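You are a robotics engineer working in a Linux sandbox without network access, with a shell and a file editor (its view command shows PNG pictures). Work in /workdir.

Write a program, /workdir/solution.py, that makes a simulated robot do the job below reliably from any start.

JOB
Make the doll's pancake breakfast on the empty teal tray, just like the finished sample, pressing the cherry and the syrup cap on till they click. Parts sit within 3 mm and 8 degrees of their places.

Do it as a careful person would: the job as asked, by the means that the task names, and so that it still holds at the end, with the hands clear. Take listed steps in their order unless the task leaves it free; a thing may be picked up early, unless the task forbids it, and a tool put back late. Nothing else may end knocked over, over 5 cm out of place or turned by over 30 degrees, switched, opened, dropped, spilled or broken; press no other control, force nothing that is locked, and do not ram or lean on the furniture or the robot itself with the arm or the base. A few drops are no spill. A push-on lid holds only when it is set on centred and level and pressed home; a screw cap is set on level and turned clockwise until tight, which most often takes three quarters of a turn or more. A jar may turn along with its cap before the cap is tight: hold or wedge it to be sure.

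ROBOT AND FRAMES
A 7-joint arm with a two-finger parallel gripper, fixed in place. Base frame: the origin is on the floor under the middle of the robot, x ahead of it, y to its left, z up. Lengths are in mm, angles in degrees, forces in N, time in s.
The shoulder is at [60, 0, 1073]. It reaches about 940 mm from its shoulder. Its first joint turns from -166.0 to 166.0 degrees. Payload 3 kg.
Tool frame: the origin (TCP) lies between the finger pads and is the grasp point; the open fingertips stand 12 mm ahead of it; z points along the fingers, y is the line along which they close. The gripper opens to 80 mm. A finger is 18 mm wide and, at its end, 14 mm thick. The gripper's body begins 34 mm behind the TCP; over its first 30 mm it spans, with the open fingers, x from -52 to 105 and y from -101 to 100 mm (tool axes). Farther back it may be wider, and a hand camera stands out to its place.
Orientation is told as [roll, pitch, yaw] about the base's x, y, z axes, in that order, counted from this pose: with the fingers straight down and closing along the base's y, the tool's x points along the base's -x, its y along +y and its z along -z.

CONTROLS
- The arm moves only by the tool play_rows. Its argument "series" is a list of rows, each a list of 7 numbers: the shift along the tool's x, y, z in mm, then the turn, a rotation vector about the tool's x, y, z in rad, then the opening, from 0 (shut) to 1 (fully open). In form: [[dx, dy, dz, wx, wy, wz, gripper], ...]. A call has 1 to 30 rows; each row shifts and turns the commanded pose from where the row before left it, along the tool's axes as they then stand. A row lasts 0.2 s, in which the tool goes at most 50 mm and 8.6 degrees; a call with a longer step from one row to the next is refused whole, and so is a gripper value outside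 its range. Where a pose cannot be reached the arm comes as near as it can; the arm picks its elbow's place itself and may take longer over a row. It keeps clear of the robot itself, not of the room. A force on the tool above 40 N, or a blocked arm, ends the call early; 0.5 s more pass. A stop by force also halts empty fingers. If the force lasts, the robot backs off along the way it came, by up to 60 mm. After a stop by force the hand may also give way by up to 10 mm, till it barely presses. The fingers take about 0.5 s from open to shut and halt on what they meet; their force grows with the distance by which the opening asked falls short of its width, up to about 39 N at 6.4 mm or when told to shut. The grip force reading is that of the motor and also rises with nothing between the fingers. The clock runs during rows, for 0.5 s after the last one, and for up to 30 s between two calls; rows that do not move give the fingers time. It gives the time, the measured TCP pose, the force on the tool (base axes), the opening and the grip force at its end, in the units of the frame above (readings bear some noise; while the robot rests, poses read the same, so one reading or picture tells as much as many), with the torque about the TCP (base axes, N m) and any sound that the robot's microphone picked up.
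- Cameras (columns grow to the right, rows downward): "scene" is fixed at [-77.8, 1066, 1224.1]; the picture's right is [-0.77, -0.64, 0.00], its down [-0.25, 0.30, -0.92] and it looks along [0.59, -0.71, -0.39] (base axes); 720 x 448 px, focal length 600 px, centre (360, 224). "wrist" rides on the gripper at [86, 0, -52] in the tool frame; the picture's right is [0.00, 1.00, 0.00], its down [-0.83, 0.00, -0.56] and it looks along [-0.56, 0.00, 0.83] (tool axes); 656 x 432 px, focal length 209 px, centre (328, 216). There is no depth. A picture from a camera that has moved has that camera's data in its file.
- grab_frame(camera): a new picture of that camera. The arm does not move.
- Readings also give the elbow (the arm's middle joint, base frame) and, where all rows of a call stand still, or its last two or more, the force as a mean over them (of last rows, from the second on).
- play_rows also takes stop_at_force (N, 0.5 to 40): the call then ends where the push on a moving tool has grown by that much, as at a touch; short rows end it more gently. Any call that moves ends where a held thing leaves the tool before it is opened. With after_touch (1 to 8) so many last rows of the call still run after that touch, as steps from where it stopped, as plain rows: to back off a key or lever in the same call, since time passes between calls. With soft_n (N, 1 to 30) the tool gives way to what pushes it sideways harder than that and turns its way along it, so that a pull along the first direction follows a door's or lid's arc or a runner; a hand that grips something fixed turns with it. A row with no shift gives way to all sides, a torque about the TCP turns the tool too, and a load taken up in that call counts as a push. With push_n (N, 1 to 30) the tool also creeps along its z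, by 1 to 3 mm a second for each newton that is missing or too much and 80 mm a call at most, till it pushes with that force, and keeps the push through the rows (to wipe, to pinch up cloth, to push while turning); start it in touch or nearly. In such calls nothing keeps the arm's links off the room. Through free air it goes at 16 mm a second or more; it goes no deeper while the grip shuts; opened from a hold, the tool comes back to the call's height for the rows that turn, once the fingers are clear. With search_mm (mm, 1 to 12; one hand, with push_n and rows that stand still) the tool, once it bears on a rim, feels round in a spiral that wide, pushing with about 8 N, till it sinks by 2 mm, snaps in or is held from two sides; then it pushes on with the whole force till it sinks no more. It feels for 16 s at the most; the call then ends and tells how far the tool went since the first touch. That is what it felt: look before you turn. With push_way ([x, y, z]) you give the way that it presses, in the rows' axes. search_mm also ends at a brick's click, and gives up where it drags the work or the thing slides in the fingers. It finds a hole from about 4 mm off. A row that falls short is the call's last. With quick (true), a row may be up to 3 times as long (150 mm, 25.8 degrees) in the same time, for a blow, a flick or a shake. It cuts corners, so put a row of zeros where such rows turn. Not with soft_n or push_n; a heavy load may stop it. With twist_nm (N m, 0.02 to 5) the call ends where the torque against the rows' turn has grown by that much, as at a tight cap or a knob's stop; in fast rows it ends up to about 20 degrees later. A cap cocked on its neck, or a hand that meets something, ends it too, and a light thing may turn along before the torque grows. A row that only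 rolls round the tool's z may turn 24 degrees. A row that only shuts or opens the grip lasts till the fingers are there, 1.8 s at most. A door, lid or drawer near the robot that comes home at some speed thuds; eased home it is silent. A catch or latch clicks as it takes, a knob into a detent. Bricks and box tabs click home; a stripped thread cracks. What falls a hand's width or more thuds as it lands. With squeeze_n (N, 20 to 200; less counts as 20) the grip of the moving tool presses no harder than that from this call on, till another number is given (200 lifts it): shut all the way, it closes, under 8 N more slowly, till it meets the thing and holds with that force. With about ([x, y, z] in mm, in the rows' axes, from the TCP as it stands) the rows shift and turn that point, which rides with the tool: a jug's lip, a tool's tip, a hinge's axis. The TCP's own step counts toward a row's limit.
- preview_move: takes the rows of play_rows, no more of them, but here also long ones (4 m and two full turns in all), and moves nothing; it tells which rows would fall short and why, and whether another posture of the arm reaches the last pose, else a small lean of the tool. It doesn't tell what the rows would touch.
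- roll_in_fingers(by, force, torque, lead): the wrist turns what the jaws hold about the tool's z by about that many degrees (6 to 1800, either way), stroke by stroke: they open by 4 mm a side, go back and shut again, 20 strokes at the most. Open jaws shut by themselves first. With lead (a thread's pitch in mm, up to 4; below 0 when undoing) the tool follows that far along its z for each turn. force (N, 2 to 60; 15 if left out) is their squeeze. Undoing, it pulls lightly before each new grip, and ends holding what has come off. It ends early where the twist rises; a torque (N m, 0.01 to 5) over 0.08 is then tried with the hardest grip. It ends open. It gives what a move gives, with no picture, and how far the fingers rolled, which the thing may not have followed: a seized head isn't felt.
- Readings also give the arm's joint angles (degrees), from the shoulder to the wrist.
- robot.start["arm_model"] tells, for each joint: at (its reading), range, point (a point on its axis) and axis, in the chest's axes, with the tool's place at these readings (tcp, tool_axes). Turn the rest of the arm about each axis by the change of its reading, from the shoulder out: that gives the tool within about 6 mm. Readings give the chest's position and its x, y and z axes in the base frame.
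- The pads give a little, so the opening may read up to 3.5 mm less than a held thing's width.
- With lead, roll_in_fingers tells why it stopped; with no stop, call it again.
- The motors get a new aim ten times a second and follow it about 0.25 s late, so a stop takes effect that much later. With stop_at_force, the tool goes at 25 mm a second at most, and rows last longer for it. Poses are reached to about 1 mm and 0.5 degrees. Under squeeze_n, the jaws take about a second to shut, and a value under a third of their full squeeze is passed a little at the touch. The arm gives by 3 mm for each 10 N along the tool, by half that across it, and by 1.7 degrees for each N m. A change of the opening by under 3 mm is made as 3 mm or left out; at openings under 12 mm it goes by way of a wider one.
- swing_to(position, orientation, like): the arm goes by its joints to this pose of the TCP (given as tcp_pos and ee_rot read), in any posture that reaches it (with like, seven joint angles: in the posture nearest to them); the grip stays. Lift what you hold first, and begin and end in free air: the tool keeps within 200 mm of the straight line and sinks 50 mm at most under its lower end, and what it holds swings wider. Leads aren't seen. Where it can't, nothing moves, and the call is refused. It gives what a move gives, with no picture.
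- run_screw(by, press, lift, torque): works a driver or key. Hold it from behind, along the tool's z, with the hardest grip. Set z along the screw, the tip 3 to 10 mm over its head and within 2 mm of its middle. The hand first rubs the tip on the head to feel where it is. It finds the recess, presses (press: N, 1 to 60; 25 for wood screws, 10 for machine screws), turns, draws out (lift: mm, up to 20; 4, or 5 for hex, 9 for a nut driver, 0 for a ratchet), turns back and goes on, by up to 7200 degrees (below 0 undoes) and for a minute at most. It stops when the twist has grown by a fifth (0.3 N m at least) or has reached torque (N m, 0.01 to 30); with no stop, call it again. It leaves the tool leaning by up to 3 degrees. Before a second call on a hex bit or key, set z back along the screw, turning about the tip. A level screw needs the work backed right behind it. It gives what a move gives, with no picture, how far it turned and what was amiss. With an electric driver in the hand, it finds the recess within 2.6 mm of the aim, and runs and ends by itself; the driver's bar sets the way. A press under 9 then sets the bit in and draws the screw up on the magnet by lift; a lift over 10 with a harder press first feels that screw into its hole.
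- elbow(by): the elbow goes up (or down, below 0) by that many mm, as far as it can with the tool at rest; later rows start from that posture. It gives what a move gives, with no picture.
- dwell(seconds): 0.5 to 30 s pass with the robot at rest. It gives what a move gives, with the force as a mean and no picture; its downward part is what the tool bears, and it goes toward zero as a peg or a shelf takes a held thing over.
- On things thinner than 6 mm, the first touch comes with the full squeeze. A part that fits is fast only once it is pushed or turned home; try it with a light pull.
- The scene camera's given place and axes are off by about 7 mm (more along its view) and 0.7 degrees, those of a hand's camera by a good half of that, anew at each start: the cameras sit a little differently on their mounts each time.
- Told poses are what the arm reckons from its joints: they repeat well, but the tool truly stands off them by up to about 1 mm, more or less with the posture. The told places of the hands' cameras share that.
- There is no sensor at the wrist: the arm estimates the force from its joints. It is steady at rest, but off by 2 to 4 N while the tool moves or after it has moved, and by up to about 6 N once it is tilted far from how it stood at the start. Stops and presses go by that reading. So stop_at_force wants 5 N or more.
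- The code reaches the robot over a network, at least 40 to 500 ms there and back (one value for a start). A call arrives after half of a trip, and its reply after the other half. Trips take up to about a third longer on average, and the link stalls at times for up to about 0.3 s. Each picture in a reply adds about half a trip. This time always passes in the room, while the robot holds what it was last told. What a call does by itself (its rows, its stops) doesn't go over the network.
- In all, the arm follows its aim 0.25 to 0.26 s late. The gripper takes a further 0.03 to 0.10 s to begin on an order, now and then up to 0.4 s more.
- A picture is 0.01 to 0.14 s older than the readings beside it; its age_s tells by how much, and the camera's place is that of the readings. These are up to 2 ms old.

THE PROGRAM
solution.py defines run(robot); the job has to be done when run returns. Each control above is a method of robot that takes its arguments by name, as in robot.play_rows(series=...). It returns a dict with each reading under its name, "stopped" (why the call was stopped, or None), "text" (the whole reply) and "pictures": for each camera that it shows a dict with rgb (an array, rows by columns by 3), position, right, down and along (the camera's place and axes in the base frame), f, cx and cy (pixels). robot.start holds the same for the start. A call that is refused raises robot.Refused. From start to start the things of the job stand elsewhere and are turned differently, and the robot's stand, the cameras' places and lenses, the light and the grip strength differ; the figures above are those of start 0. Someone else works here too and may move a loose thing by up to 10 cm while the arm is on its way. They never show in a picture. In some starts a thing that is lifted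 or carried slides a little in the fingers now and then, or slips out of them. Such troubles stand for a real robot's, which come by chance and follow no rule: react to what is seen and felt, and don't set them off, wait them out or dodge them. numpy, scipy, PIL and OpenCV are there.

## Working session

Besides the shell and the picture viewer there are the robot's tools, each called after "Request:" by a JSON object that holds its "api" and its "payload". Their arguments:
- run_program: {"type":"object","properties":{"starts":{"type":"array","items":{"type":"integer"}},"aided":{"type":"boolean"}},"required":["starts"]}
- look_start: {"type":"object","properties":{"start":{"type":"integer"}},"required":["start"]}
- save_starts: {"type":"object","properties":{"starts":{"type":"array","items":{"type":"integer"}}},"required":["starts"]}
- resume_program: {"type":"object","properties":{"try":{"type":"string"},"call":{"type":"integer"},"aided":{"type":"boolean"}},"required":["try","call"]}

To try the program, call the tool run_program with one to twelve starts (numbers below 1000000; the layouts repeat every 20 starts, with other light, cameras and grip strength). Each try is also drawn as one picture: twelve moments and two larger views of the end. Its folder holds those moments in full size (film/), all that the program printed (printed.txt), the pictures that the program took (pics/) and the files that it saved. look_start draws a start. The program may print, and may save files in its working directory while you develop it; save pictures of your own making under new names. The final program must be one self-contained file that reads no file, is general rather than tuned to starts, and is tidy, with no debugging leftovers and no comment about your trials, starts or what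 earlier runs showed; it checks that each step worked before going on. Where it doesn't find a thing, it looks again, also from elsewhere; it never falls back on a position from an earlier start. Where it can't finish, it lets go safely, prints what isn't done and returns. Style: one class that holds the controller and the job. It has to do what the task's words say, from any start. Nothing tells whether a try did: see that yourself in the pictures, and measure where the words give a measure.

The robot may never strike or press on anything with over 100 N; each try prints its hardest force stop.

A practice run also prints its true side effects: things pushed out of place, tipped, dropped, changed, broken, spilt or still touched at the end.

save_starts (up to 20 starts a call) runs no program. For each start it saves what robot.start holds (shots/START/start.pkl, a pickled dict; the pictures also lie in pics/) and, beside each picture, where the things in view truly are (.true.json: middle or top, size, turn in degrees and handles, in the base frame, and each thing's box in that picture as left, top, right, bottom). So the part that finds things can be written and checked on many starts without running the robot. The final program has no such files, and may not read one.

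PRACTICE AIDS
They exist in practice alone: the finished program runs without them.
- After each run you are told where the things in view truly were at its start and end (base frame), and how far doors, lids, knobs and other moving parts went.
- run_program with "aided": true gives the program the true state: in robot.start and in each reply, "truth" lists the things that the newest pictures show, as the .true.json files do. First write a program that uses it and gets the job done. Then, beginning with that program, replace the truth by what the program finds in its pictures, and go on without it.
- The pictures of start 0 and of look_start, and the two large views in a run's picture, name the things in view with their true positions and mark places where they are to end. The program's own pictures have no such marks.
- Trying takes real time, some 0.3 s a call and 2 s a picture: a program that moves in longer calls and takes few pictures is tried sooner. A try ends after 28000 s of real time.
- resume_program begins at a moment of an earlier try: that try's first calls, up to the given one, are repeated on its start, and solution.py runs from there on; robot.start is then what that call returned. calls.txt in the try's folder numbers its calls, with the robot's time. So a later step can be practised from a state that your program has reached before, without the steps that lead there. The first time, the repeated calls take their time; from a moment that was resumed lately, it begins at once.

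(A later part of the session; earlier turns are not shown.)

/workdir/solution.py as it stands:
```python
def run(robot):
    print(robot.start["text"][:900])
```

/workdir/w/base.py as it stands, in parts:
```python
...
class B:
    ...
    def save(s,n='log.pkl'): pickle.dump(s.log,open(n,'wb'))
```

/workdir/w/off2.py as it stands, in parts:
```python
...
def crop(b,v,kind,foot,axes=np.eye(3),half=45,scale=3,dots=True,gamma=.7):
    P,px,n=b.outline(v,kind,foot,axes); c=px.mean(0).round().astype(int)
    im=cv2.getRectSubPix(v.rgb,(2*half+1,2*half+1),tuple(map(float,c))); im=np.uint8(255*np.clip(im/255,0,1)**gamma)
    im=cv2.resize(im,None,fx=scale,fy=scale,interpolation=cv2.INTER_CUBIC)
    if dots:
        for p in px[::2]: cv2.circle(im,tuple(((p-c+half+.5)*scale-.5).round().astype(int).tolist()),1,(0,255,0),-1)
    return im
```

```bash
cd /workdir/w; cp final_b.py ../solution.py; python lint.py; cmp ../solution.py ../runs/054_start20000/solution.py && echo same; ls ../runs | grep -c "start2[1-9][0-9][0-9][0-9]$"
```

```text
same
0
```

Request:
{"api": "run_program", "payload": {"starts": [21001,21022,21043,21064,21086,21107,21128,21149,21160,21183,21207,21229]}}

```text
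start 21001: the program ran to its end; ended at 717 s after 407 calls; force stops 0; side effects: none; picture: runs/062_start21001/film.png
truly, at the start (base frame, mm): doll breakfast tray middle [417.0, 544.0, 799.0], turned -45.0 degrees; large foam pancake middle [295.0, 659.0, 764.0], turned -52.0 degrees; large foam pancake middle [641.0, 364.0, 764.0], turned 105.0 degrees; medium foam pancake middle [673.0, 239.0, 764.0], turned -117.0 degrees; medium foam pancake middle [197.0, 562.0, 764.0], turned -46.0 degrees; small foam pancake middle [572.0, 410.0, 764.0], turned -38.0 degrees; small foam pancake middle [395.0, 398.0, 764.0], turned -35.0 degrees; foam cream swirl middle [271.0, 523.0, 765.0], turned 102.0 degrees; toy strawberry middle [522.0, 424.0, 770.0], turned 130.0 degrees; toy strawberry middle [415.0, 345.0, 770.0], turned 28.0 degrees; toy strawberry middle [471.0, 396.0, 770.0], turned -63.0 degrees; doll egg cup middle [592.0, 218.0, 770.0], turned 21.0 degrees; toy egg middle [379.0, 448.0, 771.0], turned 67.0 degrees; toy juice tumbler middle [316.0, 456.0, 776.0], turned 128.0 degrees; toy syrup bottle middle [717.0, 296.0, 781.0], turned -10.0 degrees; toy cherry middle [115.0, 632.0, 768.0], turned -72.0 degrees
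truly, at the end (base frame, mm): doll breakfast tray middle [417.0, 545.0, 799.0], turned -45.0 degrees; large foam pancake middle [378.0, 584.0, 785.0], turned -38.0 degrees; large foam pancake middle [378.0, 583.0, 777.0], turned 141.0 degrees; medium foam pancake middle [378.0, 584.0, 793.0], turned -56.0 degrees; medium foam pancake middle [378.0, 584.0, 801.0], turned -45.0 degrees; small foam pancake middle [378.0, 583.0, 809.0], turned 5.0 degrees; small foam pancake middle [378.0, 584.0, 817.0], turned -12.0 degrees; foam cream swirl middle [378.0, 584.0, 826.0], turned 133.0 degrees; toy strawberry middle [420.0, 480.0, 781.0], turned -34.0 degrees; toy strawberry middle [445.0, 455.0, 781.0], turned -113.0 degrees; toy strawberry middle [394.0, 506.0, 781.0], turned 90.0 degrees; doll egg cup middle [453.0, 511.0, 779.0], turned -18.0 degrees; toy egg middle [453.0, 511.0, 791.0], turned -36.0 degrees; toy juice tumbler middle [505.0, 513.0, 785.0], turned 5.0 degrees; toy syrup bottle middle [457.0, 563.0, 790.0], turned -43.0 degrees; toy cherry middle [378.0, 583.0, 840.0], turned -75.0 degrees
The breakfast is made.

start 21022: the program ran to its end; ended at 1004 s after 512 calls; force stops 0; side effects: none; picture: runs/062_start21022/film.png
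truly, at the start (base frame, mm): doll breakfast tray middle [488.0, 332.0, 799.0], turned -45.0 degrees; large foam pancake middle [361.0, 435.0, 764.0], turned -46.0 degrees; large foam pancake middle [701.0, 56.0, 764.0], turned -134.0 degrees; medium foam pancake middle [767.0, 104.0, 764.0], turned -141.0 degrees; medium foam pancake middle [305.0, 315.0, 764.0], turned -75.0 degrees; small foam pancake middle [548.0, 163.0, 764.0], turned 120.0 degrees; small foam pancake middle [433.0, 185.0, 764.0], turned -110.0 degrees; foam cream swirl middle [377.0, 297.0, 765.0], turned 64.0 degrees; toy strawberry middle [378.0, 222.0, 770.0], turned 109.0 degrees; toy strawberry middle [597.0, 139.0, 770.0], turned -43.0 degrees; toy strawberry middle [426.0, 256.0, 770.0], turned -138.0 degrees; doll egg cup middle [636.0, 70.0, 770.0], turned 134.0 degrees; toy egg middle [557.0, 43.0, 771.0], turned -128.0 degrees; toy juice tumbler middle [713.0, 181.0, 776.0], turned -150.0 degrees; toy syrup bottle middle [798.0, 13.0, 781.0], turned -165.0 degrees; toy cherry middle [186.0, 378.0, 768.0], turned -124.0 degrees
truly, at the end (base frame, mm): doll breakfast tray middle [488.0, 333.0, 799.0], turned -45.0 degrees; large foam pancake middle [450.0, 371.0, 785.0], turned -11.0 degrees; large foam pancake middle [450.0, 371.0, 777.0], turned -72.0 degrees; medium foam pancake middle [449.0, 372.0, 793.0], turned -71.0 degrees; medium foam pancake middle [449.0, 372.0, 801.0], turned -47.0 degrees; small foam pancake middle [449.0, 372.0, 817.0], turned -162.0 degrees; small foam pancake middle [449.0, 371.0, 809.0], turned -66.0 degrees; foam cream swirl middle [449.0, 371.0, 826.0], turned 118.0 degrees; toy strawberry middle [466.0, 293.0, 781.0], turned -116.0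 degrees; toy strawberry middle [517.0, 243.0, 781.0], turned -136.0 degrees; toy strawberry middle [492.0, 268.0, 781.0], turned 105.0 degrees; doll egg cup middle [525.0, 299.0, 779.0], turned -1.0 degrees; toy egg middle [525.0, 299.0, 791.0], turned 150.0 degrees; toy juice tumbler middle [576.0, 302.0, 785.0], turned 134.0 degrees; toy syrup bottle middle [528.0, 350.0, 790.0], turned -48.0 degrees; toy cherry middle [449.0, 372.0, 840.0], turned -144.0 degrees
the syrup bottle does not go onto its seat
the bottle's label faces the wrong way
the egg cup does not go onto its seat
The breakfast is made.

start 21043: the program ran to its end; ended at 796 s after 497 calls; force stops 0; side effects: none; picture: runs/062_start21043/film.png
truly, at the start (base frame, mm): doll breakfast tray middle [419.0, 478.0, 799.0], turned -46.0 degrees; large foam pancake middle [285.0, 582.0, 764.0], turned -32.0 degrees; large foam pancake middle [423.0, 299.0, 764.0], turned -25.0 degrees; medium foam pancake middle [578.0, 300.0, 764.0], turned 26.0 degrees; medium foam pancake middle [267.0, 406.0, 764.0], turned 121.0 degrees; small foam pancake middle [702.0, 285.0, 764.0], turned 53.0 degrees; small foam pancake middle [507.0, 323.0, 764.0], turned -132.0 degrees; foam cream swirl middle [351.0, 321.0, 765.0], turned -43.0 degrees; toy strawberry middle [198.0, 461.0, 770.0], turned -90.0 degrees; toy strawberry middle [350.0, 623.0, 770.0], turned -168.0 degrees; toy strawberry middle [556.0, 369.0, 770.0], turned 124.0 degrees; doll egg cup middle [568.0, 145.0, 770.0], turned 90.0 degrees; toy egg middle [716.0, 124.0, 771.0], turned -124.0 degrees; toy juice tumbler middle [494.0, 231.0, 776.0], turned 53.0 degrees; toy syrup bottle middle [646.0, 261.0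, 781.0], turned -19.0 degrees; toy cherry middle [335.0, 413.0, 768.0], turned -26.0 degrees
truly, at the end (base frame, mm): doll breakfast tray middle [418.0, 477.0, 799.0], turned -46.0 degrees; large foam pancake middle [380.0, 517.0, 785.0], turned -22.0 degrees; large foam pancake middle [381.0, 517.0, 777.0], turned 18.0 degrees; medium foam pancake middle [380.0, 517.0, 801.0], turned 86.0 degrees; medium foam pancake middle [380.0, 517.0, 793.0], turned 134.0 degrees; small foam pancake middle [380.0, 517.0, 817.0], turned -177.0 degrees; small foam pancake middle [380.0, 517.0, 809.0], turned -90.0 degrees; foam cream swirl middle [380.0, 517.0, 826.0], turned -18.0 degrees; toy strawberry middle [396.0, 439.0, 781.0], turned 10.0 degrees; toy strawberry middle [421.0, 412.0, 781.0], turned -24.0 degrees; toy strawberry middle [446.0, 387.0, 781.0], turned -7.0 degrees; doll egg cup middle [454.0, 443.0, 779.0], turned 157.0 degrees; toy egg middle [455.0, 442.0, 791.0], turned 121.0 degrees; toy juice tumbler middle [506.0, 445.0, 785.0], turned -34.0 degrees; toy syrup bottle middle [459.0, 494.0, 790.0], turned -45.0 degrees; toy cherry middle [380.0, 517.0, 840.0], turned 20.0 degrees
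the syrup bottle does not go onto its seat
the small pancake does not go onto its seat
The breakfast is made.

start 21064: the program ran to its end; ended at 771 s after 414 calls; force stops 0; side effects: none; picture: runs/062_start21064/film.png
truly, at the start (base frame, mm): doll breakfast tray middle [382.0, 438.0, 799.0], turned -45.0 degrees; large foam pancake middle [300.0, 583.0, 764.0], turned -30.0 degrees; large foam pancake middle [619.0, 45.0, 764.0], turned 35.0 degrees; medium foam pancake middle [377.0, 229.0, 764.0], turned 138.0 degrees; medium foam pancake middle [214.0, 505.0, 764.0], turned 54.0 degrees; small foam pancake middle [517.0, 331.0, 764.0], turned -69.0 degrees; small foam pancake middle [446.0, 172.0, 764.0], turned 36.0 degrees; foam cream swirl middle [198.0, 384.0, 765.0], turned -79.0 degrees; toy strawberry middle [453.0, 271.0, 770.0], turned -35.0 degrees; toy strawberry middle [273.0, 309.0, 770.0], turned 144.0 degrees; toy strawberry middle [253.0, 409.0, 770.0], turned 52.0 degrees; doll egg cup middle [650.0, 257.0, 770.0], turned -177.0 degrees; toy egg middle [683.0, 182.0, 771.0], turned 34.0 degrees; toy juice tumbler middle [547.0, 202.0, 776.0], turned 3.0 degrees; toy syrup bottle middle [678.0, 92.0, 781.0], turned -76.0 degrees; toy cherry middle [145.0, 482.0, 768.0], turned -87.0 degrees
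truly, at the end (base frame, mm): doll breakfast tray middle [381.0, 438.0, 799.0], turned -45.0 degrees; large foam pancake middle [342.0, 478.0, 777.0], turned 6.0 degrees; large foam pancake middle [343.0, 477.0, 785.0], turned 108.0 degrees; medium foam pancake middle [343.0, 477.0, 801.0], turned -169.0 degrees; medium foam pancake middle [342.0, 477.0, 793.0], turned 46.0 degrees; small foam pancake middle [343.0, 477.0, 809.0], turned -20.0 degrees; small foam pancake middle [342.0, 477.0, 817.0], turned 105.0 degrees; foam cream swirl middle [343.0, 477.0, 826.0], turned -79.0 degrees; toy strawberry middle [359.0, 399.0, 781.0], turned 116.0 degrees; toy strawberry middle [411.0, 348.0, 781.0], turned -6.0 degrees; toy strawberry middle [385.0, 373.0, 781.0], turned -88.0 degrees; doll egg cup middle [419.0, 405.0, 779.0], turned 142.0 degrees; toy egg middle [419.0, 405.0, 791.0], turned -61.0 degrees; toy juice tumbler middle [469.0, 407.0, 785.0], turned -80.0 degrees; toy syrup bottle middle [422.0, 456.0, 790.0], turned -44.0 degrees; toy cherry middle [343.0, 477.0, 840.0], turned -86.0 degrees
The breakfast is made.

start 21086: the program ran to its end; ended at 707 s after 421 calls; force stops 0; side effects: none; picture: runs/062_start21086/film.png
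truly, at the start (base frame, mm): doll breakfast tray middle [577.0, 470.0, 799.0], turned -45.0 degrees; large foam pancake middle [417.0, 555.0, 764.0], turned -45.0 degrees; large foam pancake middle [748.0, 187.0, 764.0], turned -45.0 degrees; medium foam pancake middle [766.0, 279.0, 764.0], turned -114.0 degrees; medium foam pancake middle [415.0, 409.0, 764.0], turned -44.0 degrees; small foam pancake middle [878.0, 243.0, 764.0], turned 39.0 degrees; small foam pancake middle [689.0, 338.0, 764.0], turned -99.0 degrees; foam cream swirl middle [517.0, 370.0, 765.0], turned 55.0 degrees; toy strawberry middle [642.0, 290.0, 770.0], turned -8.0 degrees; toy strawberry middle [510.0, 600.0, 770.0], turned -14.0 degrees; toy strawberry middle [683.0, 227.0, 770.0], turned -44.0 degrees; doll egg cup middle [535.0, 273.0, 770.0], turned 32.0 degrees; toy egg middle [483.0, 284.0, 771.0], turned 101.0 degrees; toy juice tumbler middle [896.0, 181.0, 776.0], turned -34.0 degrees; toy syrup bottle middle [700.0, 149.0, 781.0], turned -168.0 degrees; toy cherry middle [464.0, 619.0, 768.0], turned -171.0 degrees
truly, at the end (base frame, mm): doll breakfast tray middle [577.0, 471.0, 799.0], turned -45.0 degrees; large foam pancake middle [538.0, 509.0, 785.0], turned -19.0 degrees; large foam pancake middle [538.0, 510.0, 777.0], turned 21.0 degrees; medium foam pancake middle [538.0, 510.0, 793.0], turned -71.0 degrees; medium foam pancake middle [538.0, 510.0, 801.0], turned -15.0 degrees; small foam pancake middle [538.0, 509.0, 817.0], turned -18.0 degrees; small foam pancake middle [538.0, 510.0, 809.0], turned -44.0 degrees; foam cream swirl middle [538.0, 509.0, 826.0], turned 101.0 degrees; toy strawberry middle [556.0, 432.0, 781.0], turned 131.0 degrees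; toy strawberry middle [606.0, 381.0, 781.0], turned -155.0 degrees; toy strawberry middle [581.0, 407.0, 781.0], turned -164.0 degrees; doll egg cup middle [614.0, 438.0, 779.0], turned -17.0 degrees; toy egg middle [614.0, 437.0, 791.0], turned -18.0 degrees; toy juice tumbler middle [665.0, 440.0, 785.0], turned 85.0 degrees; toy syrup bottle middle [617.0, 487.0, 790.0], turned -41.0 degrees; toy cherry middle [538.0, 510.0, 840.0], turned 172.0 degrees
The breakfast is made.

start 21107: the program ran to its end; ended at 878 s after 467 calls; force stops 0; side effects: none; picture: runs/062_start21107/film.png
truly, at the start (base frame, mm): doll breakfast tray middle [453.0, 438.0, 799.0], turned -45.0 degrees; large foam pancake middle [335.0, 557.0, 764.0], turned -88.0 degrees; large foam pancake middle [426.0, 300.0, 764.0], turned -48.0 degrees; medium foam pancake middle [672.0, 228.0, 764.0], turned 20.0 degrees; medium foam pancake middle [258.0, 471.0, 764.0], turned -38.0 degrees; small foam pancake middle [762.0, 186.0, 764.0], turned -21.0 degrees; small foam pancake middle [587.0, 127.0, 764.0], turned 70.0 degrees; foam cream swirl middle [368.0, 369.0, 765.0], turned -38.0 degrees; toy strawberry middle [561.0, 184.0, 770.0], turned 46.0 degrees; toy strawberry middle [494.0, 202.0, 770.0], turned 15.0 degrees; toy strawberry middle [546.0, 273.0, 770.0], turned 42.0 degrees; doll egg cup middle [305.0, 366.0, 770.0], turned 56.0 degrees; toy egg middle [471.0, 242.0, 771.0], turned -92.0 degrees; toy juice tumbler middle [621.0, 340.0, 776.0], turned -151.0 degrees; toy syrup bottle middle [636.0, 86.0, 781.0], turned -54.0 degrees; toy cherry middle [413.0, 601.0, 768.0], turned 111.0 degrees
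truly, at the end (base frame, mm): doll breakfast tray middle [452.0, 438.0, 799.0], turned -45.0 degrees; large foam pancake middle [414.0, 477.0, 785.0], turned -63.0 degrees; large foam pancake middle [413.0, 477.0, 777.0], turned -5.0 degrees; medium foam pancake middle [413.0, 477.0, 793.0], turned 80.0 degrees; medium foam pancake middle [413.0, 477.0, 801.0], turned -27.0 degrees; small foam pancake middle [414.0, 477.0, 817.0], turned 65.0 degrees; small foam pancake middle [413.0, 477.0, 809.0], turned 130.0 degrees; foam cream swirl middle [413.0, 477.0, 826.0], turned 16.0 degrees; toy strawberry middle [431.0, 399.0, 781.0], turned -165.0 degrees; toy strawberry middle [457.0, 374.0, 781.0], turned -134.0 degrees; toy strawberry middle [482.0, 349.0, 781.0], turned -105.0 degrees; doll egg cup middle [490.0, 405.0, 779.0], turned -16.0 degrees; toy egg middle [490.0, 405.0, 791.0], turned 161.0 degrees; toy juice tumbler middle [540.0, 408.0, 785.0], turned 119.0 degrees; toy syrup bottle middle [492.0, 456.0, 790.0], turned -45.0 degrees; toy cherry middle [413.0, 477.0, 840.0], turned -11.0 degrees
the syrup bottle does not show clearly
the syrup bottle slipped out
The breakfast is made.

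start 21128: the program ran to its end; ended at 769 s after 455 calls; force stops 0; side effects: none; picture: runs/062_start21128/film.png
truly, at the start (base frame, mm): doll breakfast tray middle [495.0, 390.0, 799.0], turned -42.0 degrees; large foam pancake middle [392.0, 544.0, 764.0], turned -73.0 degrees; large foam pancake middle [516.0, 191.0, 764.0], turned -45.0 degrees; medium foam pancake middle [755.0, 125.0, 764.0], turned -148.0 degrees; medium foam pancake middle [275.0, 418.0, 764.0], turned -6.0 degrees; small foam pancake middle [698.0, 189.0, 764.0], turned -152.0 degrees; small foam pancake middle [768.0, 229.0, 764.0], turned 156.0 degrees; foam cream swirl middle [472.0, 240.0, 765.0], turned 109.0 degrees; toy strawberry middle [585.0, 279.0, 770.0], turned -48.0 degrees; toy strawberry middle [656.0, 284.0, 770.0], turned 36.0 degrees; toy strawberry middle [381.0, 267.0, 770.0], turned -179.0 degrees; doll egg cup middle [638.0, 34.0, 770.0], turned -48.0 degrees; toy egg middle [414.0, 333.0, 771.0], turned 74.0 degrees; toy juice tumbler middle [725.0, 53.0, 776.0], turned -42.0 degrees; toy syrup bottle middle [582.0, 166.0, 781.0], turned -157.0 degrees; toy cherry middle [359.0, 319.0, 768.0], turned -165.0 degrees
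truly, at the end (base frame, mm): doll breakfast tray middle [494.0, 390.0, 799.0], turned -42.0 degrees; large foam pancake middle [453.0, 426.0, 785.0], turned -80.0 degrees; large foam pancake middle [453.0, 427.0, 777.0], turned 15.0 degrees; medium foam pancake middle [453.0, 426.0, 793.0], turned -71.0 degrees; medium foam pancake middle [453.0, 426.0, 801.0], turned 21.0 degrees; small foam pancake middle [453.0, 427.0, 817.0], turned -69.0 degrees; small foam pancake middle [453.0, 426.0, 809.0], turned -129.0 degrees; foam cream swirl middle [454.0, 427.0, 826.0], turned 161.0 degrees; toy strawberry middle [500.0, 326.0, 781.0], turned 142.0 degrees; toy strawberry middle [527.0, 301.0, 781.0], turned -94.0 degrees; toy strawberry middle [473.0, 350.0, 781.0], turned -36.0 degrees; doll egg cup middle [532.0, 358.0, 779.0], turned 35.0 degrees; toy egg middle [532.0, 357.0, 791.0], turned -32.0 degrees; toy juice tumbler middle [583.0, 363.0, 785.0], turned -102.0 degrees; toy syrup bottle middle [533.0, 410.0, 790.0], turned -42.0 degrees; toy cherry middle [453.0, 427.0, 840.0], turned -128.0 degrees
the bottle's label faces the wrong way
the syrup bottle does not go onto its seat
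The breakfast is made.

start 21149: the program ran to its end; ended at 716 s after 424 calls; force stops 0; side effects: none; picture: runs/062_start21149/film.png
truly, at the start (base frame, mm): doll breakfast tray middle [488.0, 403.0, 799.0], turned -45.0 degrees; large foam pancake middle [300.0, 430.0, 764.0], turned -65.0 degrees; large foam pancake middle [810.0, 163.0, 764.0], turned -72.0 degrees; medium foam pancake middle [616.0, 254.0, 764.0], turned 43.0 degrees; medium foam pancake middle [375.0, 281.0, 764.0], turned -102.0 degrees; small foam pancake middle [722.0, 41.0, 764.0], turned 147.0 degrees; small foam pancake middle [474.0, 213.0, 764.0], turned 19.0 degrees; foam cream swirl middle [351.0, 365.0, 765.0], turned -83.0 degrees; toy strawberry middle [539.0, 192.0, 770.0], turned -136.0 degrees; toy strawberry middle [446.0, 295.0, 770.0], turned -20.0 degrees; toy strawberry middle [649.0, 216.0, 770.0], turned -22.0 degrees; doll egg cup middle [594.0, 105.0, 770.0], turned -23.0 degrees; toy egg middle [661.0, 131.0, 771.0], turned 67.0 degrees; toy juice tumbler middle [593.0, 193.0, 776.0], turned -134.0 degrees; toy syrup bottle middle [693.0, 266.0, 781.0], turned 64.0 degrees; toy cherry middle [184.0, 523.0, 768.0], turned 93.0 degrees
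truly, at the end (base frame, mm): doll breakfast tray middle [488.0, 403.0, 799.0], turned -45.0 degrees; large foam pancake middle [449.0, 442.0, 785.0], turned -46.0 degrees; large foam pancake middle [449.0, 442.0, 777.0], turned -15.0 degrees; medium foam pancake middle [449.0, 442.0, 801.0], turned 101.0 degrees; medium foam pancake middle [449.0, 443.0, 793.0], turned -74.0 degrees; small foam pancake middle [449.0, 442.0, 809.0], turned -136.0 degrees; small foam pancake middle [449.0, 442.0, 817.0], turned 44.0 degrees; foam cream swirl middle [449.0, 442.0, 826.0], turned -55.0 degrees; toy strawberry middle [492.0, 339.0, 781.0], turned 125.0 degrees; toy strawberry middle [518.0, 313.0, 781.0], turned -158.0 degrees; toy strawberry middle [466.0, 364.0, 781.0], turned 115.0 degrees; doll egg cup middle [525.0, 370.0, 779.0], turned -50.0 degrees; toy egg middle [525.0, 369.0, 791.0], turned -21.0 degrees; toy juice tumbler middle [576.0, 372.0, 785.0], turned 148.0 degrees; toy syrup bottle middle [528.0, 420.0, 790.0], turned -43.0 degrees; toy cherry middle [449.0, 442.0, 840.0], turned 97.0 degrees
the bottle's label faces the wrong way
The breakfast is made.

start 21160: the program ran to its end; ended at 816 s after 429 calls; force stops 0; side effects: none; picture: runs/062_start21160/film.png
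truly, at the start (base frame, mm): doll breakfast tray middle [559.0, 474.0, 799.0], turned -45.0 degrees; large foam pancake middle [491.0, 646.0, 764.0], turned -106.0 degrees; large foam pancake middle [629.0, 289.0, 764.0], turned -2.0 degrees; medium foam pancake middle [815.0, 320.0, 764.0], turned -119.0 degrees; medium foam pancake middle [374.0, 487.0, 764.0], turned -23.0 degrees; small foam pancake middle [684.0, 366.0, 764.0], turned -90.0 degrees; small foam pancake middle [488.0, 303.0, 764.0], turned -147.0 degrees; foam cream swirl middle [431.0, 390.0, 765.0], turned 100.0 degrees; toy strawberry middle [404.0, 432.0, 770.0], turned 134.0 degrees; toy strawberry middle [450.0, 562.0, 770.0], turned -163.0 degrees; toy strawberry middle [762.0, 128.0, 770.0], turned 131.0 degrees; doll egg cup middle [678.0, 230.0, 770.0], turned 130.0 degrees; toy egg middle [592.0, 234.0, 771.0], turned -69.0 degrees; toy juice tumbler middle [862.0, 215.0, 776.0], turned 95.0 degrees; toy syrup bottle middle [536.0, 343.0, 781.0], turned 75.0 degrees; toy cherry middle [310.0, 511.0, 768.0], turned 112.0 degrees
truly, at the end (base frame, mm): doll breakfast tray middle [559.0, 474.0, 799.0], turned -45.0 degrees; large foam pancake middle [519.0, 512.0, 785.0], turned -96.0 degrees; large foam pancake middle [520.0, 512.0, 777.0], turned 48.0 degrees; medium foam pancake middle [520.0, 513.0, 793.0], turned -132.0 degrees; medium foam pancake middle [519.0, 513.0, 801.0], turned -3.0 degrees; small foam pancake middle [519.0, 513.0, 817.0], turned -41.0 degrees; small foam pancake middle [519.0, 513.0, 809.0], turned -108.0 degrees; foam cream swirl middle [519.0, 513.0, 826.0], turned 139.0 degrees; toy strawberry middle [536.0, 435.0, 781.0], turned -96.0 degrees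; toy strawberry middle [587.0, 384.0, 781.0], turned -7.0 degrees; toy strawberry middle [562.0, 410.0, 781.0], turned 15.0 degrees; doll egg cup middle [595.0, 440.0, 779.0], turned -165.0 degrees; toy egg middle [595.0, 440.0, 791.0], turned -166.0 degrees; toy juice tumbler middle [645.0, 443.0, 785.0], turned -102.0 degrees; toy syrup bottle middle [598.0, 491.0, 790.0], turned -45.0 degrees; toy cherry middle [520.0, 513.0, 840.0], turned 132.0 degrees
the large pancake does not show clearly
The breakfast is made.

start 21183: the program ran to its end; ended at 758 s after 440 calls; force stops 0; side effects: none; picture: runs/062_start21183/film.png
truly, at the start (base frame, mm): doll breakfast tray middle [419.0, 478.0, 799.0], turned -46.0 degrees; large foam pancake middle [285.0, 582.0, 764.0], turned -32.0 degrees; large foam pancake middle [423.0, 299.0, 764.0], turned -25.0 degrees; medium foam pancake middle [578.0, 300.0, 764.0], turned 26.0 degrees; medium foam pancake middle [267.0, 406.0, 764.0], turned 121.0 degrees; small foam pancake middle [702.0, 285.0, 764.0], turned 53.0 degrees; small foam pancake middle [507.0, 323.0, 764.0], turned -132.0 degrees; foam cream swirl middle [351.0, 321.0, 765.0], turned -43.0 degrees; toy strawberry middle [198.0, 461.0, 770.0], turned -90.0 degrees; toy strawberry middle [350.0, 623.0, 770.0], turned -168.0 degrees; toy strawberry middle [556.0, 369.0, 770.0], turned 124.0 degrees; doll egg cup middle [568.0, 145.0, 770.0], turned 90.0 degrees; toy egg middle [716.0, 124.0, 771.0], turned -124.0 degrees; toy juice tumbler middle [494.0, 231.0, 776.0], turned 53.0 degrees; toy syrup bottle middle [646.0, 261.0, 781.0], turned -19.0 degrees; toy cherry middle [335.0, 413.0, 768.0], turned -26.0 degrees
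truly, at the end (base frame, mm): doll breakfast tray middle [419.0, 478.0, 799.0], turned -46.0 degrees; large foam pancake middle [381.0, 518.0, 777.0], turned -13.0 degrees; large foam pancake middle [381.0, 518.0, 785.0], turned 15.0 degrees; medium foam pancake middle [381.0, 518.0, 801.0], turned 85.0 degrees; medium foam pancake middle [381.0, 518.0, 793.0], turned 135.0 degrees; small foam pancake middle [381.0, 518.0, 817.0], turned 118.0 degrees; small foam pancake middle [381.0, 518.0, 809.0], turned -91.0 degrees; foam cream swirl middle [381.0, 518.0, 826.0], turned -13.0 degrees; toy strawberry middle [396.0, 440.0, 781.0], turned 23.0 degrees; toy strawberry middle [446.0, 388.0, 781.0], turned -9.0 degrees; toy strawberry middle [421.0, 414.0, 781.0], turned -4.0 degrees; doll egg cup middle [455.0, 443.0, 779.0], turned 157.0 degrees; toy egg middle [455.0, 444.0, 791.0], turned 149.0 degrees; toy juice tumbler middle [506.0, 445.0, 785.0], turned -35.0 degrees; toy syrup bottle middle [459.0, 495.0, 790.0], turned -46.0 degrees; toy cherry middle [381.0, 518.0, 840.0], turned 19.0 degrees
The breakfast is made.

start 21207: the program ran to its end; ended at 732 s after 408 calls; force stops 0; side effects: none; picture: runs/062_start21207/film.png
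truly, at the start (base frame, mm): doll breakfast tray middle [453.0, 438.0, 799.0], turned -45.0 degrees; large foam pancake middle [335.0, 557.0, 764.0], turned -88.0 degrees; large foam pancake middle [426.0, 300.0, 764.0], turned -48.0 degrees; medium foam pancake middle [672.0, 228.0, 764.0], turned 20.0 degrees; medium foam pancake middle [258.0, 471.0, 764.0], turned -38.0 degrees; small foam pancake middle [762.0, 186.0, 764.0], turned -21.0 degrees; small foam pancake middle [587.0, 127.0, 764.0], turned 70.0 degrees; foam cream swirl middle [368.0, 369.0, 765.0], turned -38.0 degrees; toy strawberry middle [561.0, 184.0, 770.0], turned 46.0 degrees; toy strawberry middle [494.0, 202.0, 770.0], turned 15.0 degrees; toy strawberry middle [546.0, 273.0, 770.0], turned 42.0 degrees; doll egg cup middle [305.0, 366.0, 770.0], turned 56.0 degrees; toy egg middle [471.0, 242.0, 771.0], turned -92.0 degrees; toy juice tumbler middle [621.0, 340.0, 776.0], turned -151.0 degrees; toy syrup bottle middle [636.0, 86.0, 781.0], turned -54.0 degrees; toy cherry middle [413.0, 601.0, 768.0], turned 111.0 degrees
truly, at the end (base frame, mm): doll breakfast tray middle [453.0, 438.0, 799.0], turned -45.0 degrees; large foam pancake middle [414.0, 477.0, 777.0], turned -65.0 degrees; large foam pancake middle [414.0, 478.0, 785.0], turned -9.0 degrees; medium foam pancake middle [414.0, 478.0, 801.0], turned 74.0 degrees; medium foam pancake middle [414.0, 477.0, 793.0], turned -19.0 degrees; small foam pancake middle [414.0, 477.0, 809.0], turned 75.0 degrees; small foam pancake middle [414.0, 478.0, 817.0], turned 141.0 degrees; foam cream swirl middle [414.0, 478.0, 826.0], turned 12.0 degrees; toy strawberry middle [482.0, 349.0, 781.0], turned -76.0 degrees; toy strawberry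 middle [456.0, 374.0, 781.0], turned -120.0 degrees; toy strawberry middle [431.0, 399.0, 781.0], turned 158.0 degrees; doll egg cup middle [490.0, 405.0, 779.0], turned -17.0 degrees; toy egg middle [490.0, 405.0, 791.0], turned 161.0 degrees; toy juice tumbler middle [541.0, 407.0, 785.0], turned 119.0 degrees; toy syrup bottle middle [492.0, 455.0, 790.0], turned -47.0 degrees; toy cherry middle [414.0, 477.0, 840.0], turned 31.0 degrees
The breakfast is made.

start 21229: the program ran to its end; ended at 836 s after 425 calls; force stops 0; side effects: none; picture: runs/062_start21229/film.png
truly, at the start (base frame, mm): doll breakfast tray middle [488.0, 403.0, 799.0], turned -45.0 degrees; large foam pancake middle [300.0, 430.0, 764.0], turned -65.0 degrees; large foam pancake middle [810.0, 163.0, 764.0], turned -72.0 degrees; medium foam pancake middle [616.0, 254.0, 764.0], turned 43.0 degrees; medium foam pancake middle [375.0, 281.0, 764.0], turned -102.0 degrees; small foam pancake middle [722.0, 41.0, 764.0], turned 147.0 degrees; small foam pancake middle [474.0, 213.0, 764.0], turned 19.0 degrees; foam cream swirl middle [351.0, 365.0, 765.0], turned -83.0 degrees; toy strawberry middle [539.0, 192.0, 770.0], turned -136.0 degrees; toy strawberry middle [446.0, 295.0, 770.0], turned -20.0 degrees; toy strawberry middle [649.0, 216.0, 770.0], turned -22.0 degrees; doll egg cup middle [594.0, 105.0, 770.0], turned -23.0 degrees; toy egg middle [661.0, 131.0, 771.0], turned 67.0 degrees; toy juice tumbler middle [593.0, 193.0, 776.0], turned -134.0 degrees; toy syrup bottle middle [693.0, 266.0, 781.0], turned 64.0 degrees; toy cherry middle [184.0, 523.0, 768.0], turned 93.0 degrees
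truly, at the end (base frame, mm): doll breakfast tray middle [488.0, 403.0, 799.0], turned -45.0 degrees; large foam pancake middle [449.0, 442.0, 785.0], turned -42.0 degrees; large foam pancake middle [449.0, 442.0, 777.0], turned -8.0 degrees; medium foam pancake middle [449.0, 442.0, 801.0], turned 97.0 degrees; medium foam pancake middle [449.0, 442.0, 793.0], turned -67.0 degrees; small foam pancake middle [449.0, 442.0, 809.0], turned -137.0 degrees; small foam pancake middle [449.0, 442.0, 817.0], turned 77.0 degrees; foam cream swirl middle [449.0, 442.0, 826.0], turned -48.0 degrees; toy strawberry middle [491.0, 340.0, 781.0], turned 106.0 degrees; toy strawberry middle [517.0, 314.0, 781.0], turned -159.0 degrees; toy strawberry middle [466.0, 364.0, 781.0], turned 105.0 degrees; doll egg cup middle [525.0, 369.0, 779.0], turned -50.0 degrees; toy egg middle [524.0, 370.0, 791.0], turned -21.0 degrees; toy juice tumbler middle [575.0, 372.0, 785.0], turned 149.0 degrees; toy syrup bottle middle [528.0, 421.0, 790.0], turned -43.0 degrees; toy cherry middle [449.0, 442.0, 840.0], turned 96.0 degrees
the syrup bottle does not show clearly
The breakfast is made.
```

```bash
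cd /workdir/runs; python - <<'E'
import glob
from PIL import Image
ds=sorted(glob.glob('062_*'))
W=Image.new('RGB',(3*660,4*420))
for i,d in enumerate(ds):
    p=sorted(glob.glob(d+'/pics/*_wrist.png'))[-1]
    im=Image.open(p).convert('RGB')
    W.paste(im.crop((120,0,560,280)).resize((660,420),Image.LANCZOS).point(lambda v:min(255,int(v*1.3))),((i%3)*660,(i//3)*420))
W.save('/workdir/w/a.png')
E
cd /workdir; cmp solution.py w/final_b.py && echo final; grep -n "open(\|pickle\|trace\|truth" solution.py; cat runs/054_*/printed.txt runs/062_*/printed.txt | sort | uniq -c | sort -rn
```

```text
final
     24 The breakfast is made.
      9 the bottle's label faces the wrong way
      6 the syrup bottle does not go onto its seat
      5 the egg cup does not go onto its seat
      3 the syrup bottle does not show clearly
      1 the tumbler is not where it was seen
      1 the tumbler does not show clearly
      1 the tumbler does not go onto its seat
      1 the syrup bottle slipped out
      1 the strawberry does not show clearly
      1 the small pancake does not go onto its seat
      1 the large pancake does not show clearly
      1 the fingers missed the egg cup
      1 the egg cup is not where it was seen
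```

View /workdir/w/a.png

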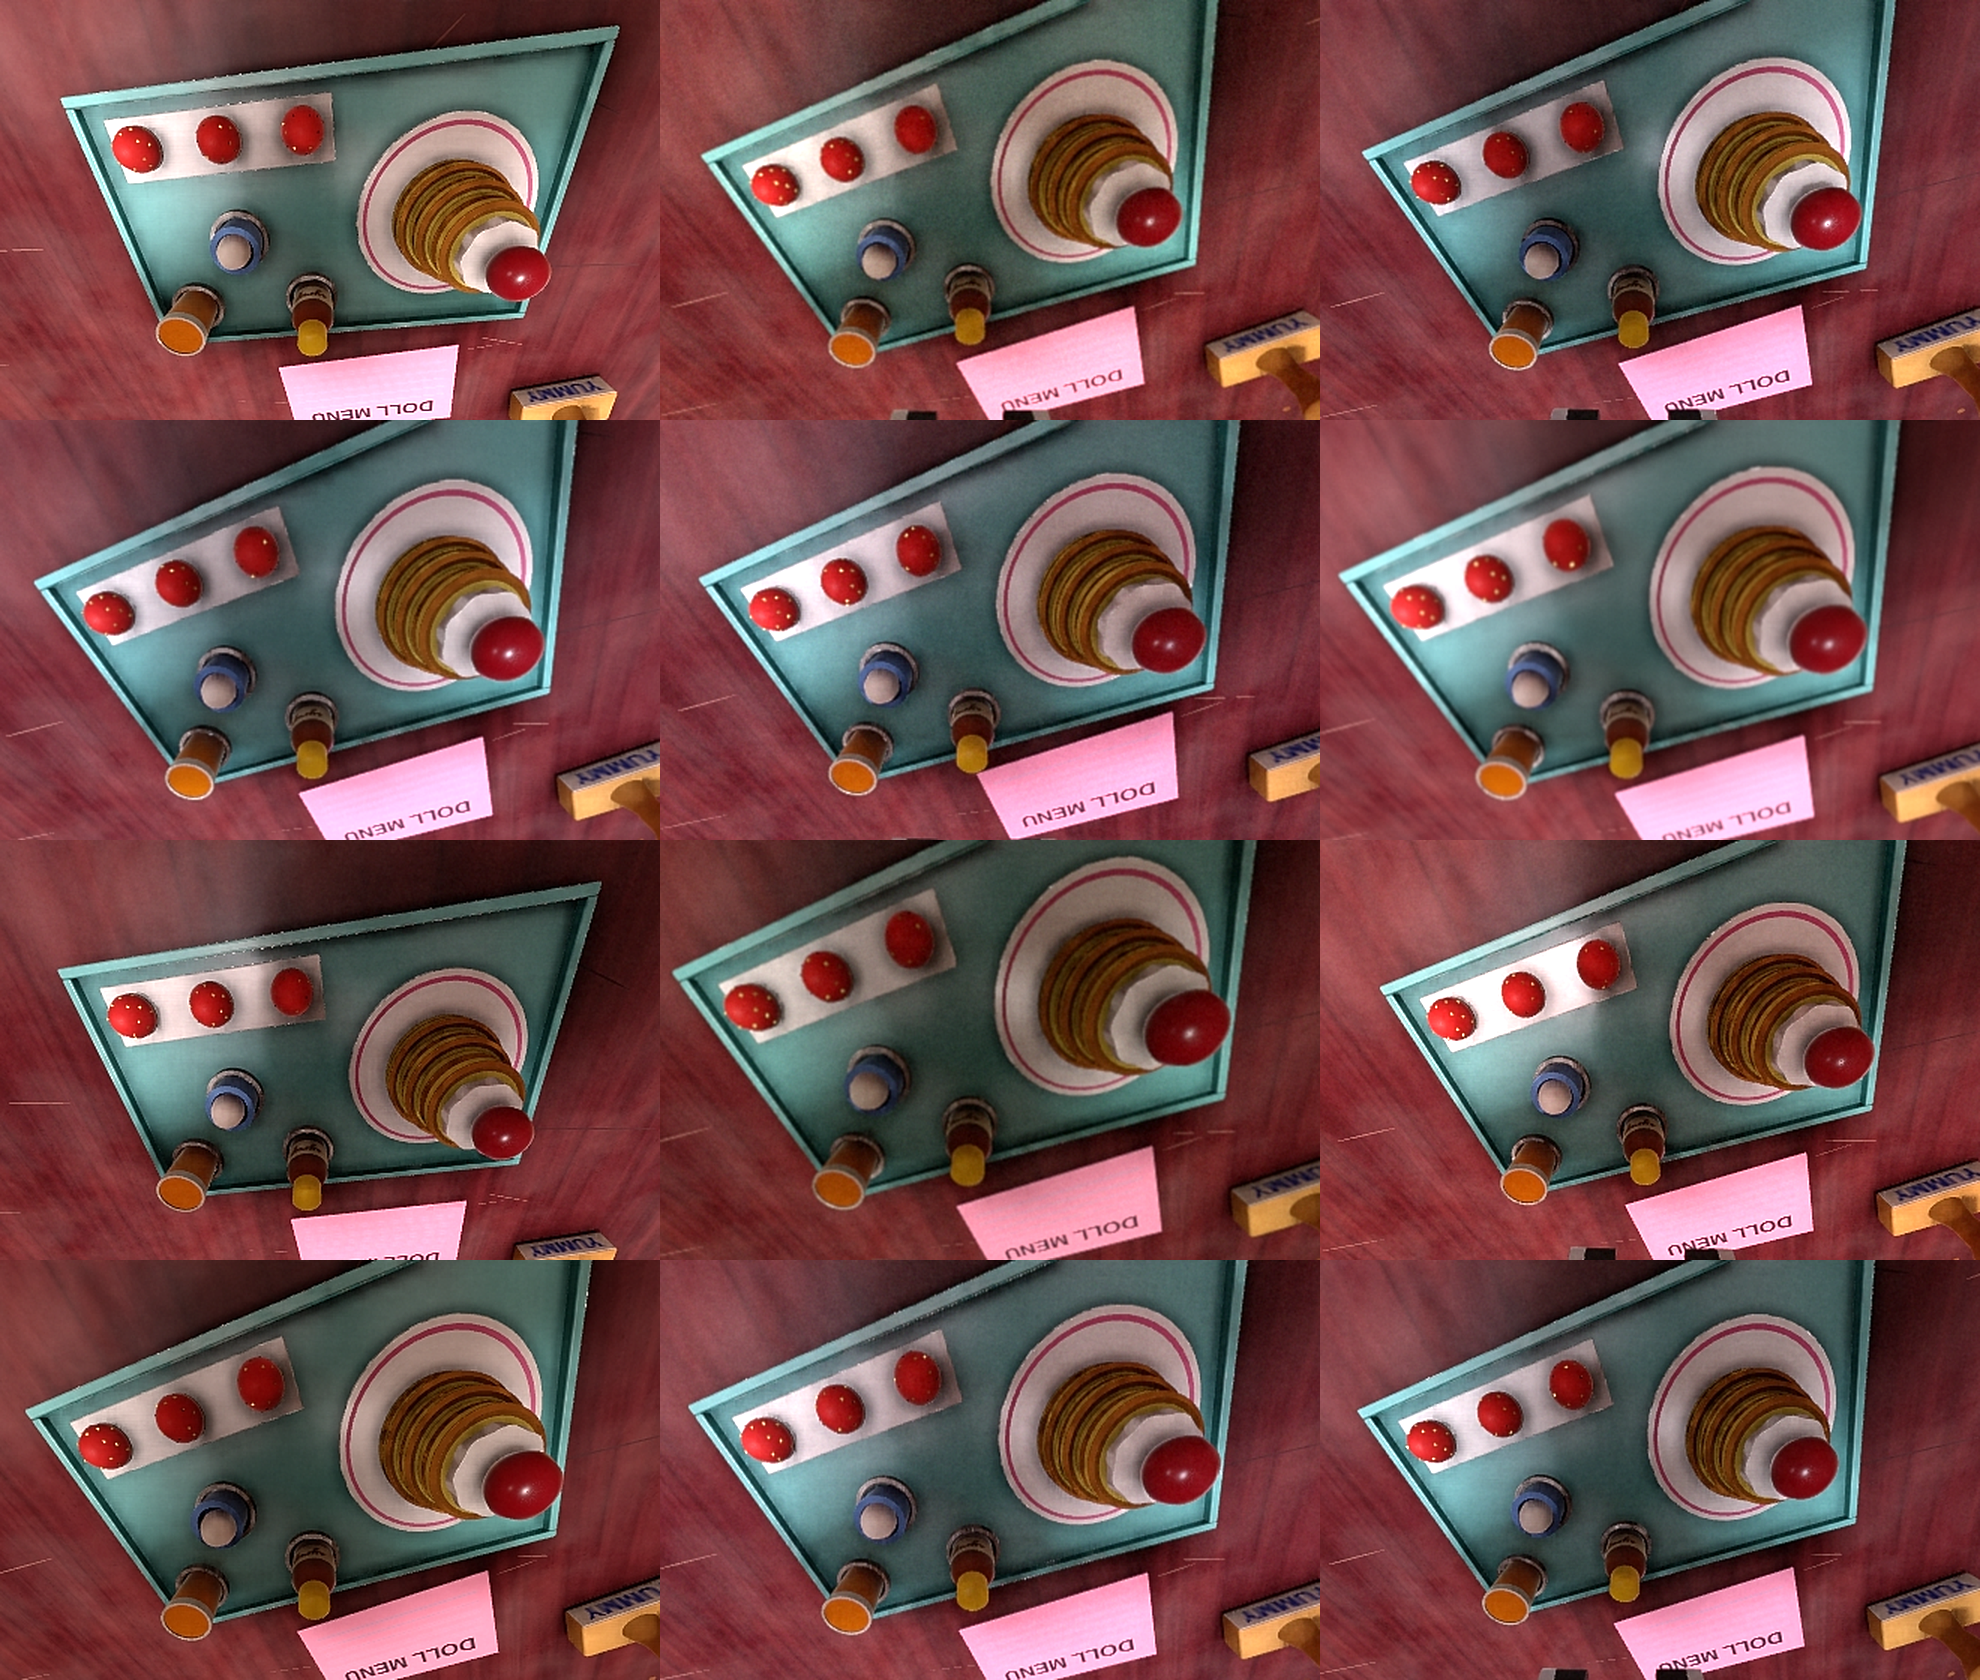

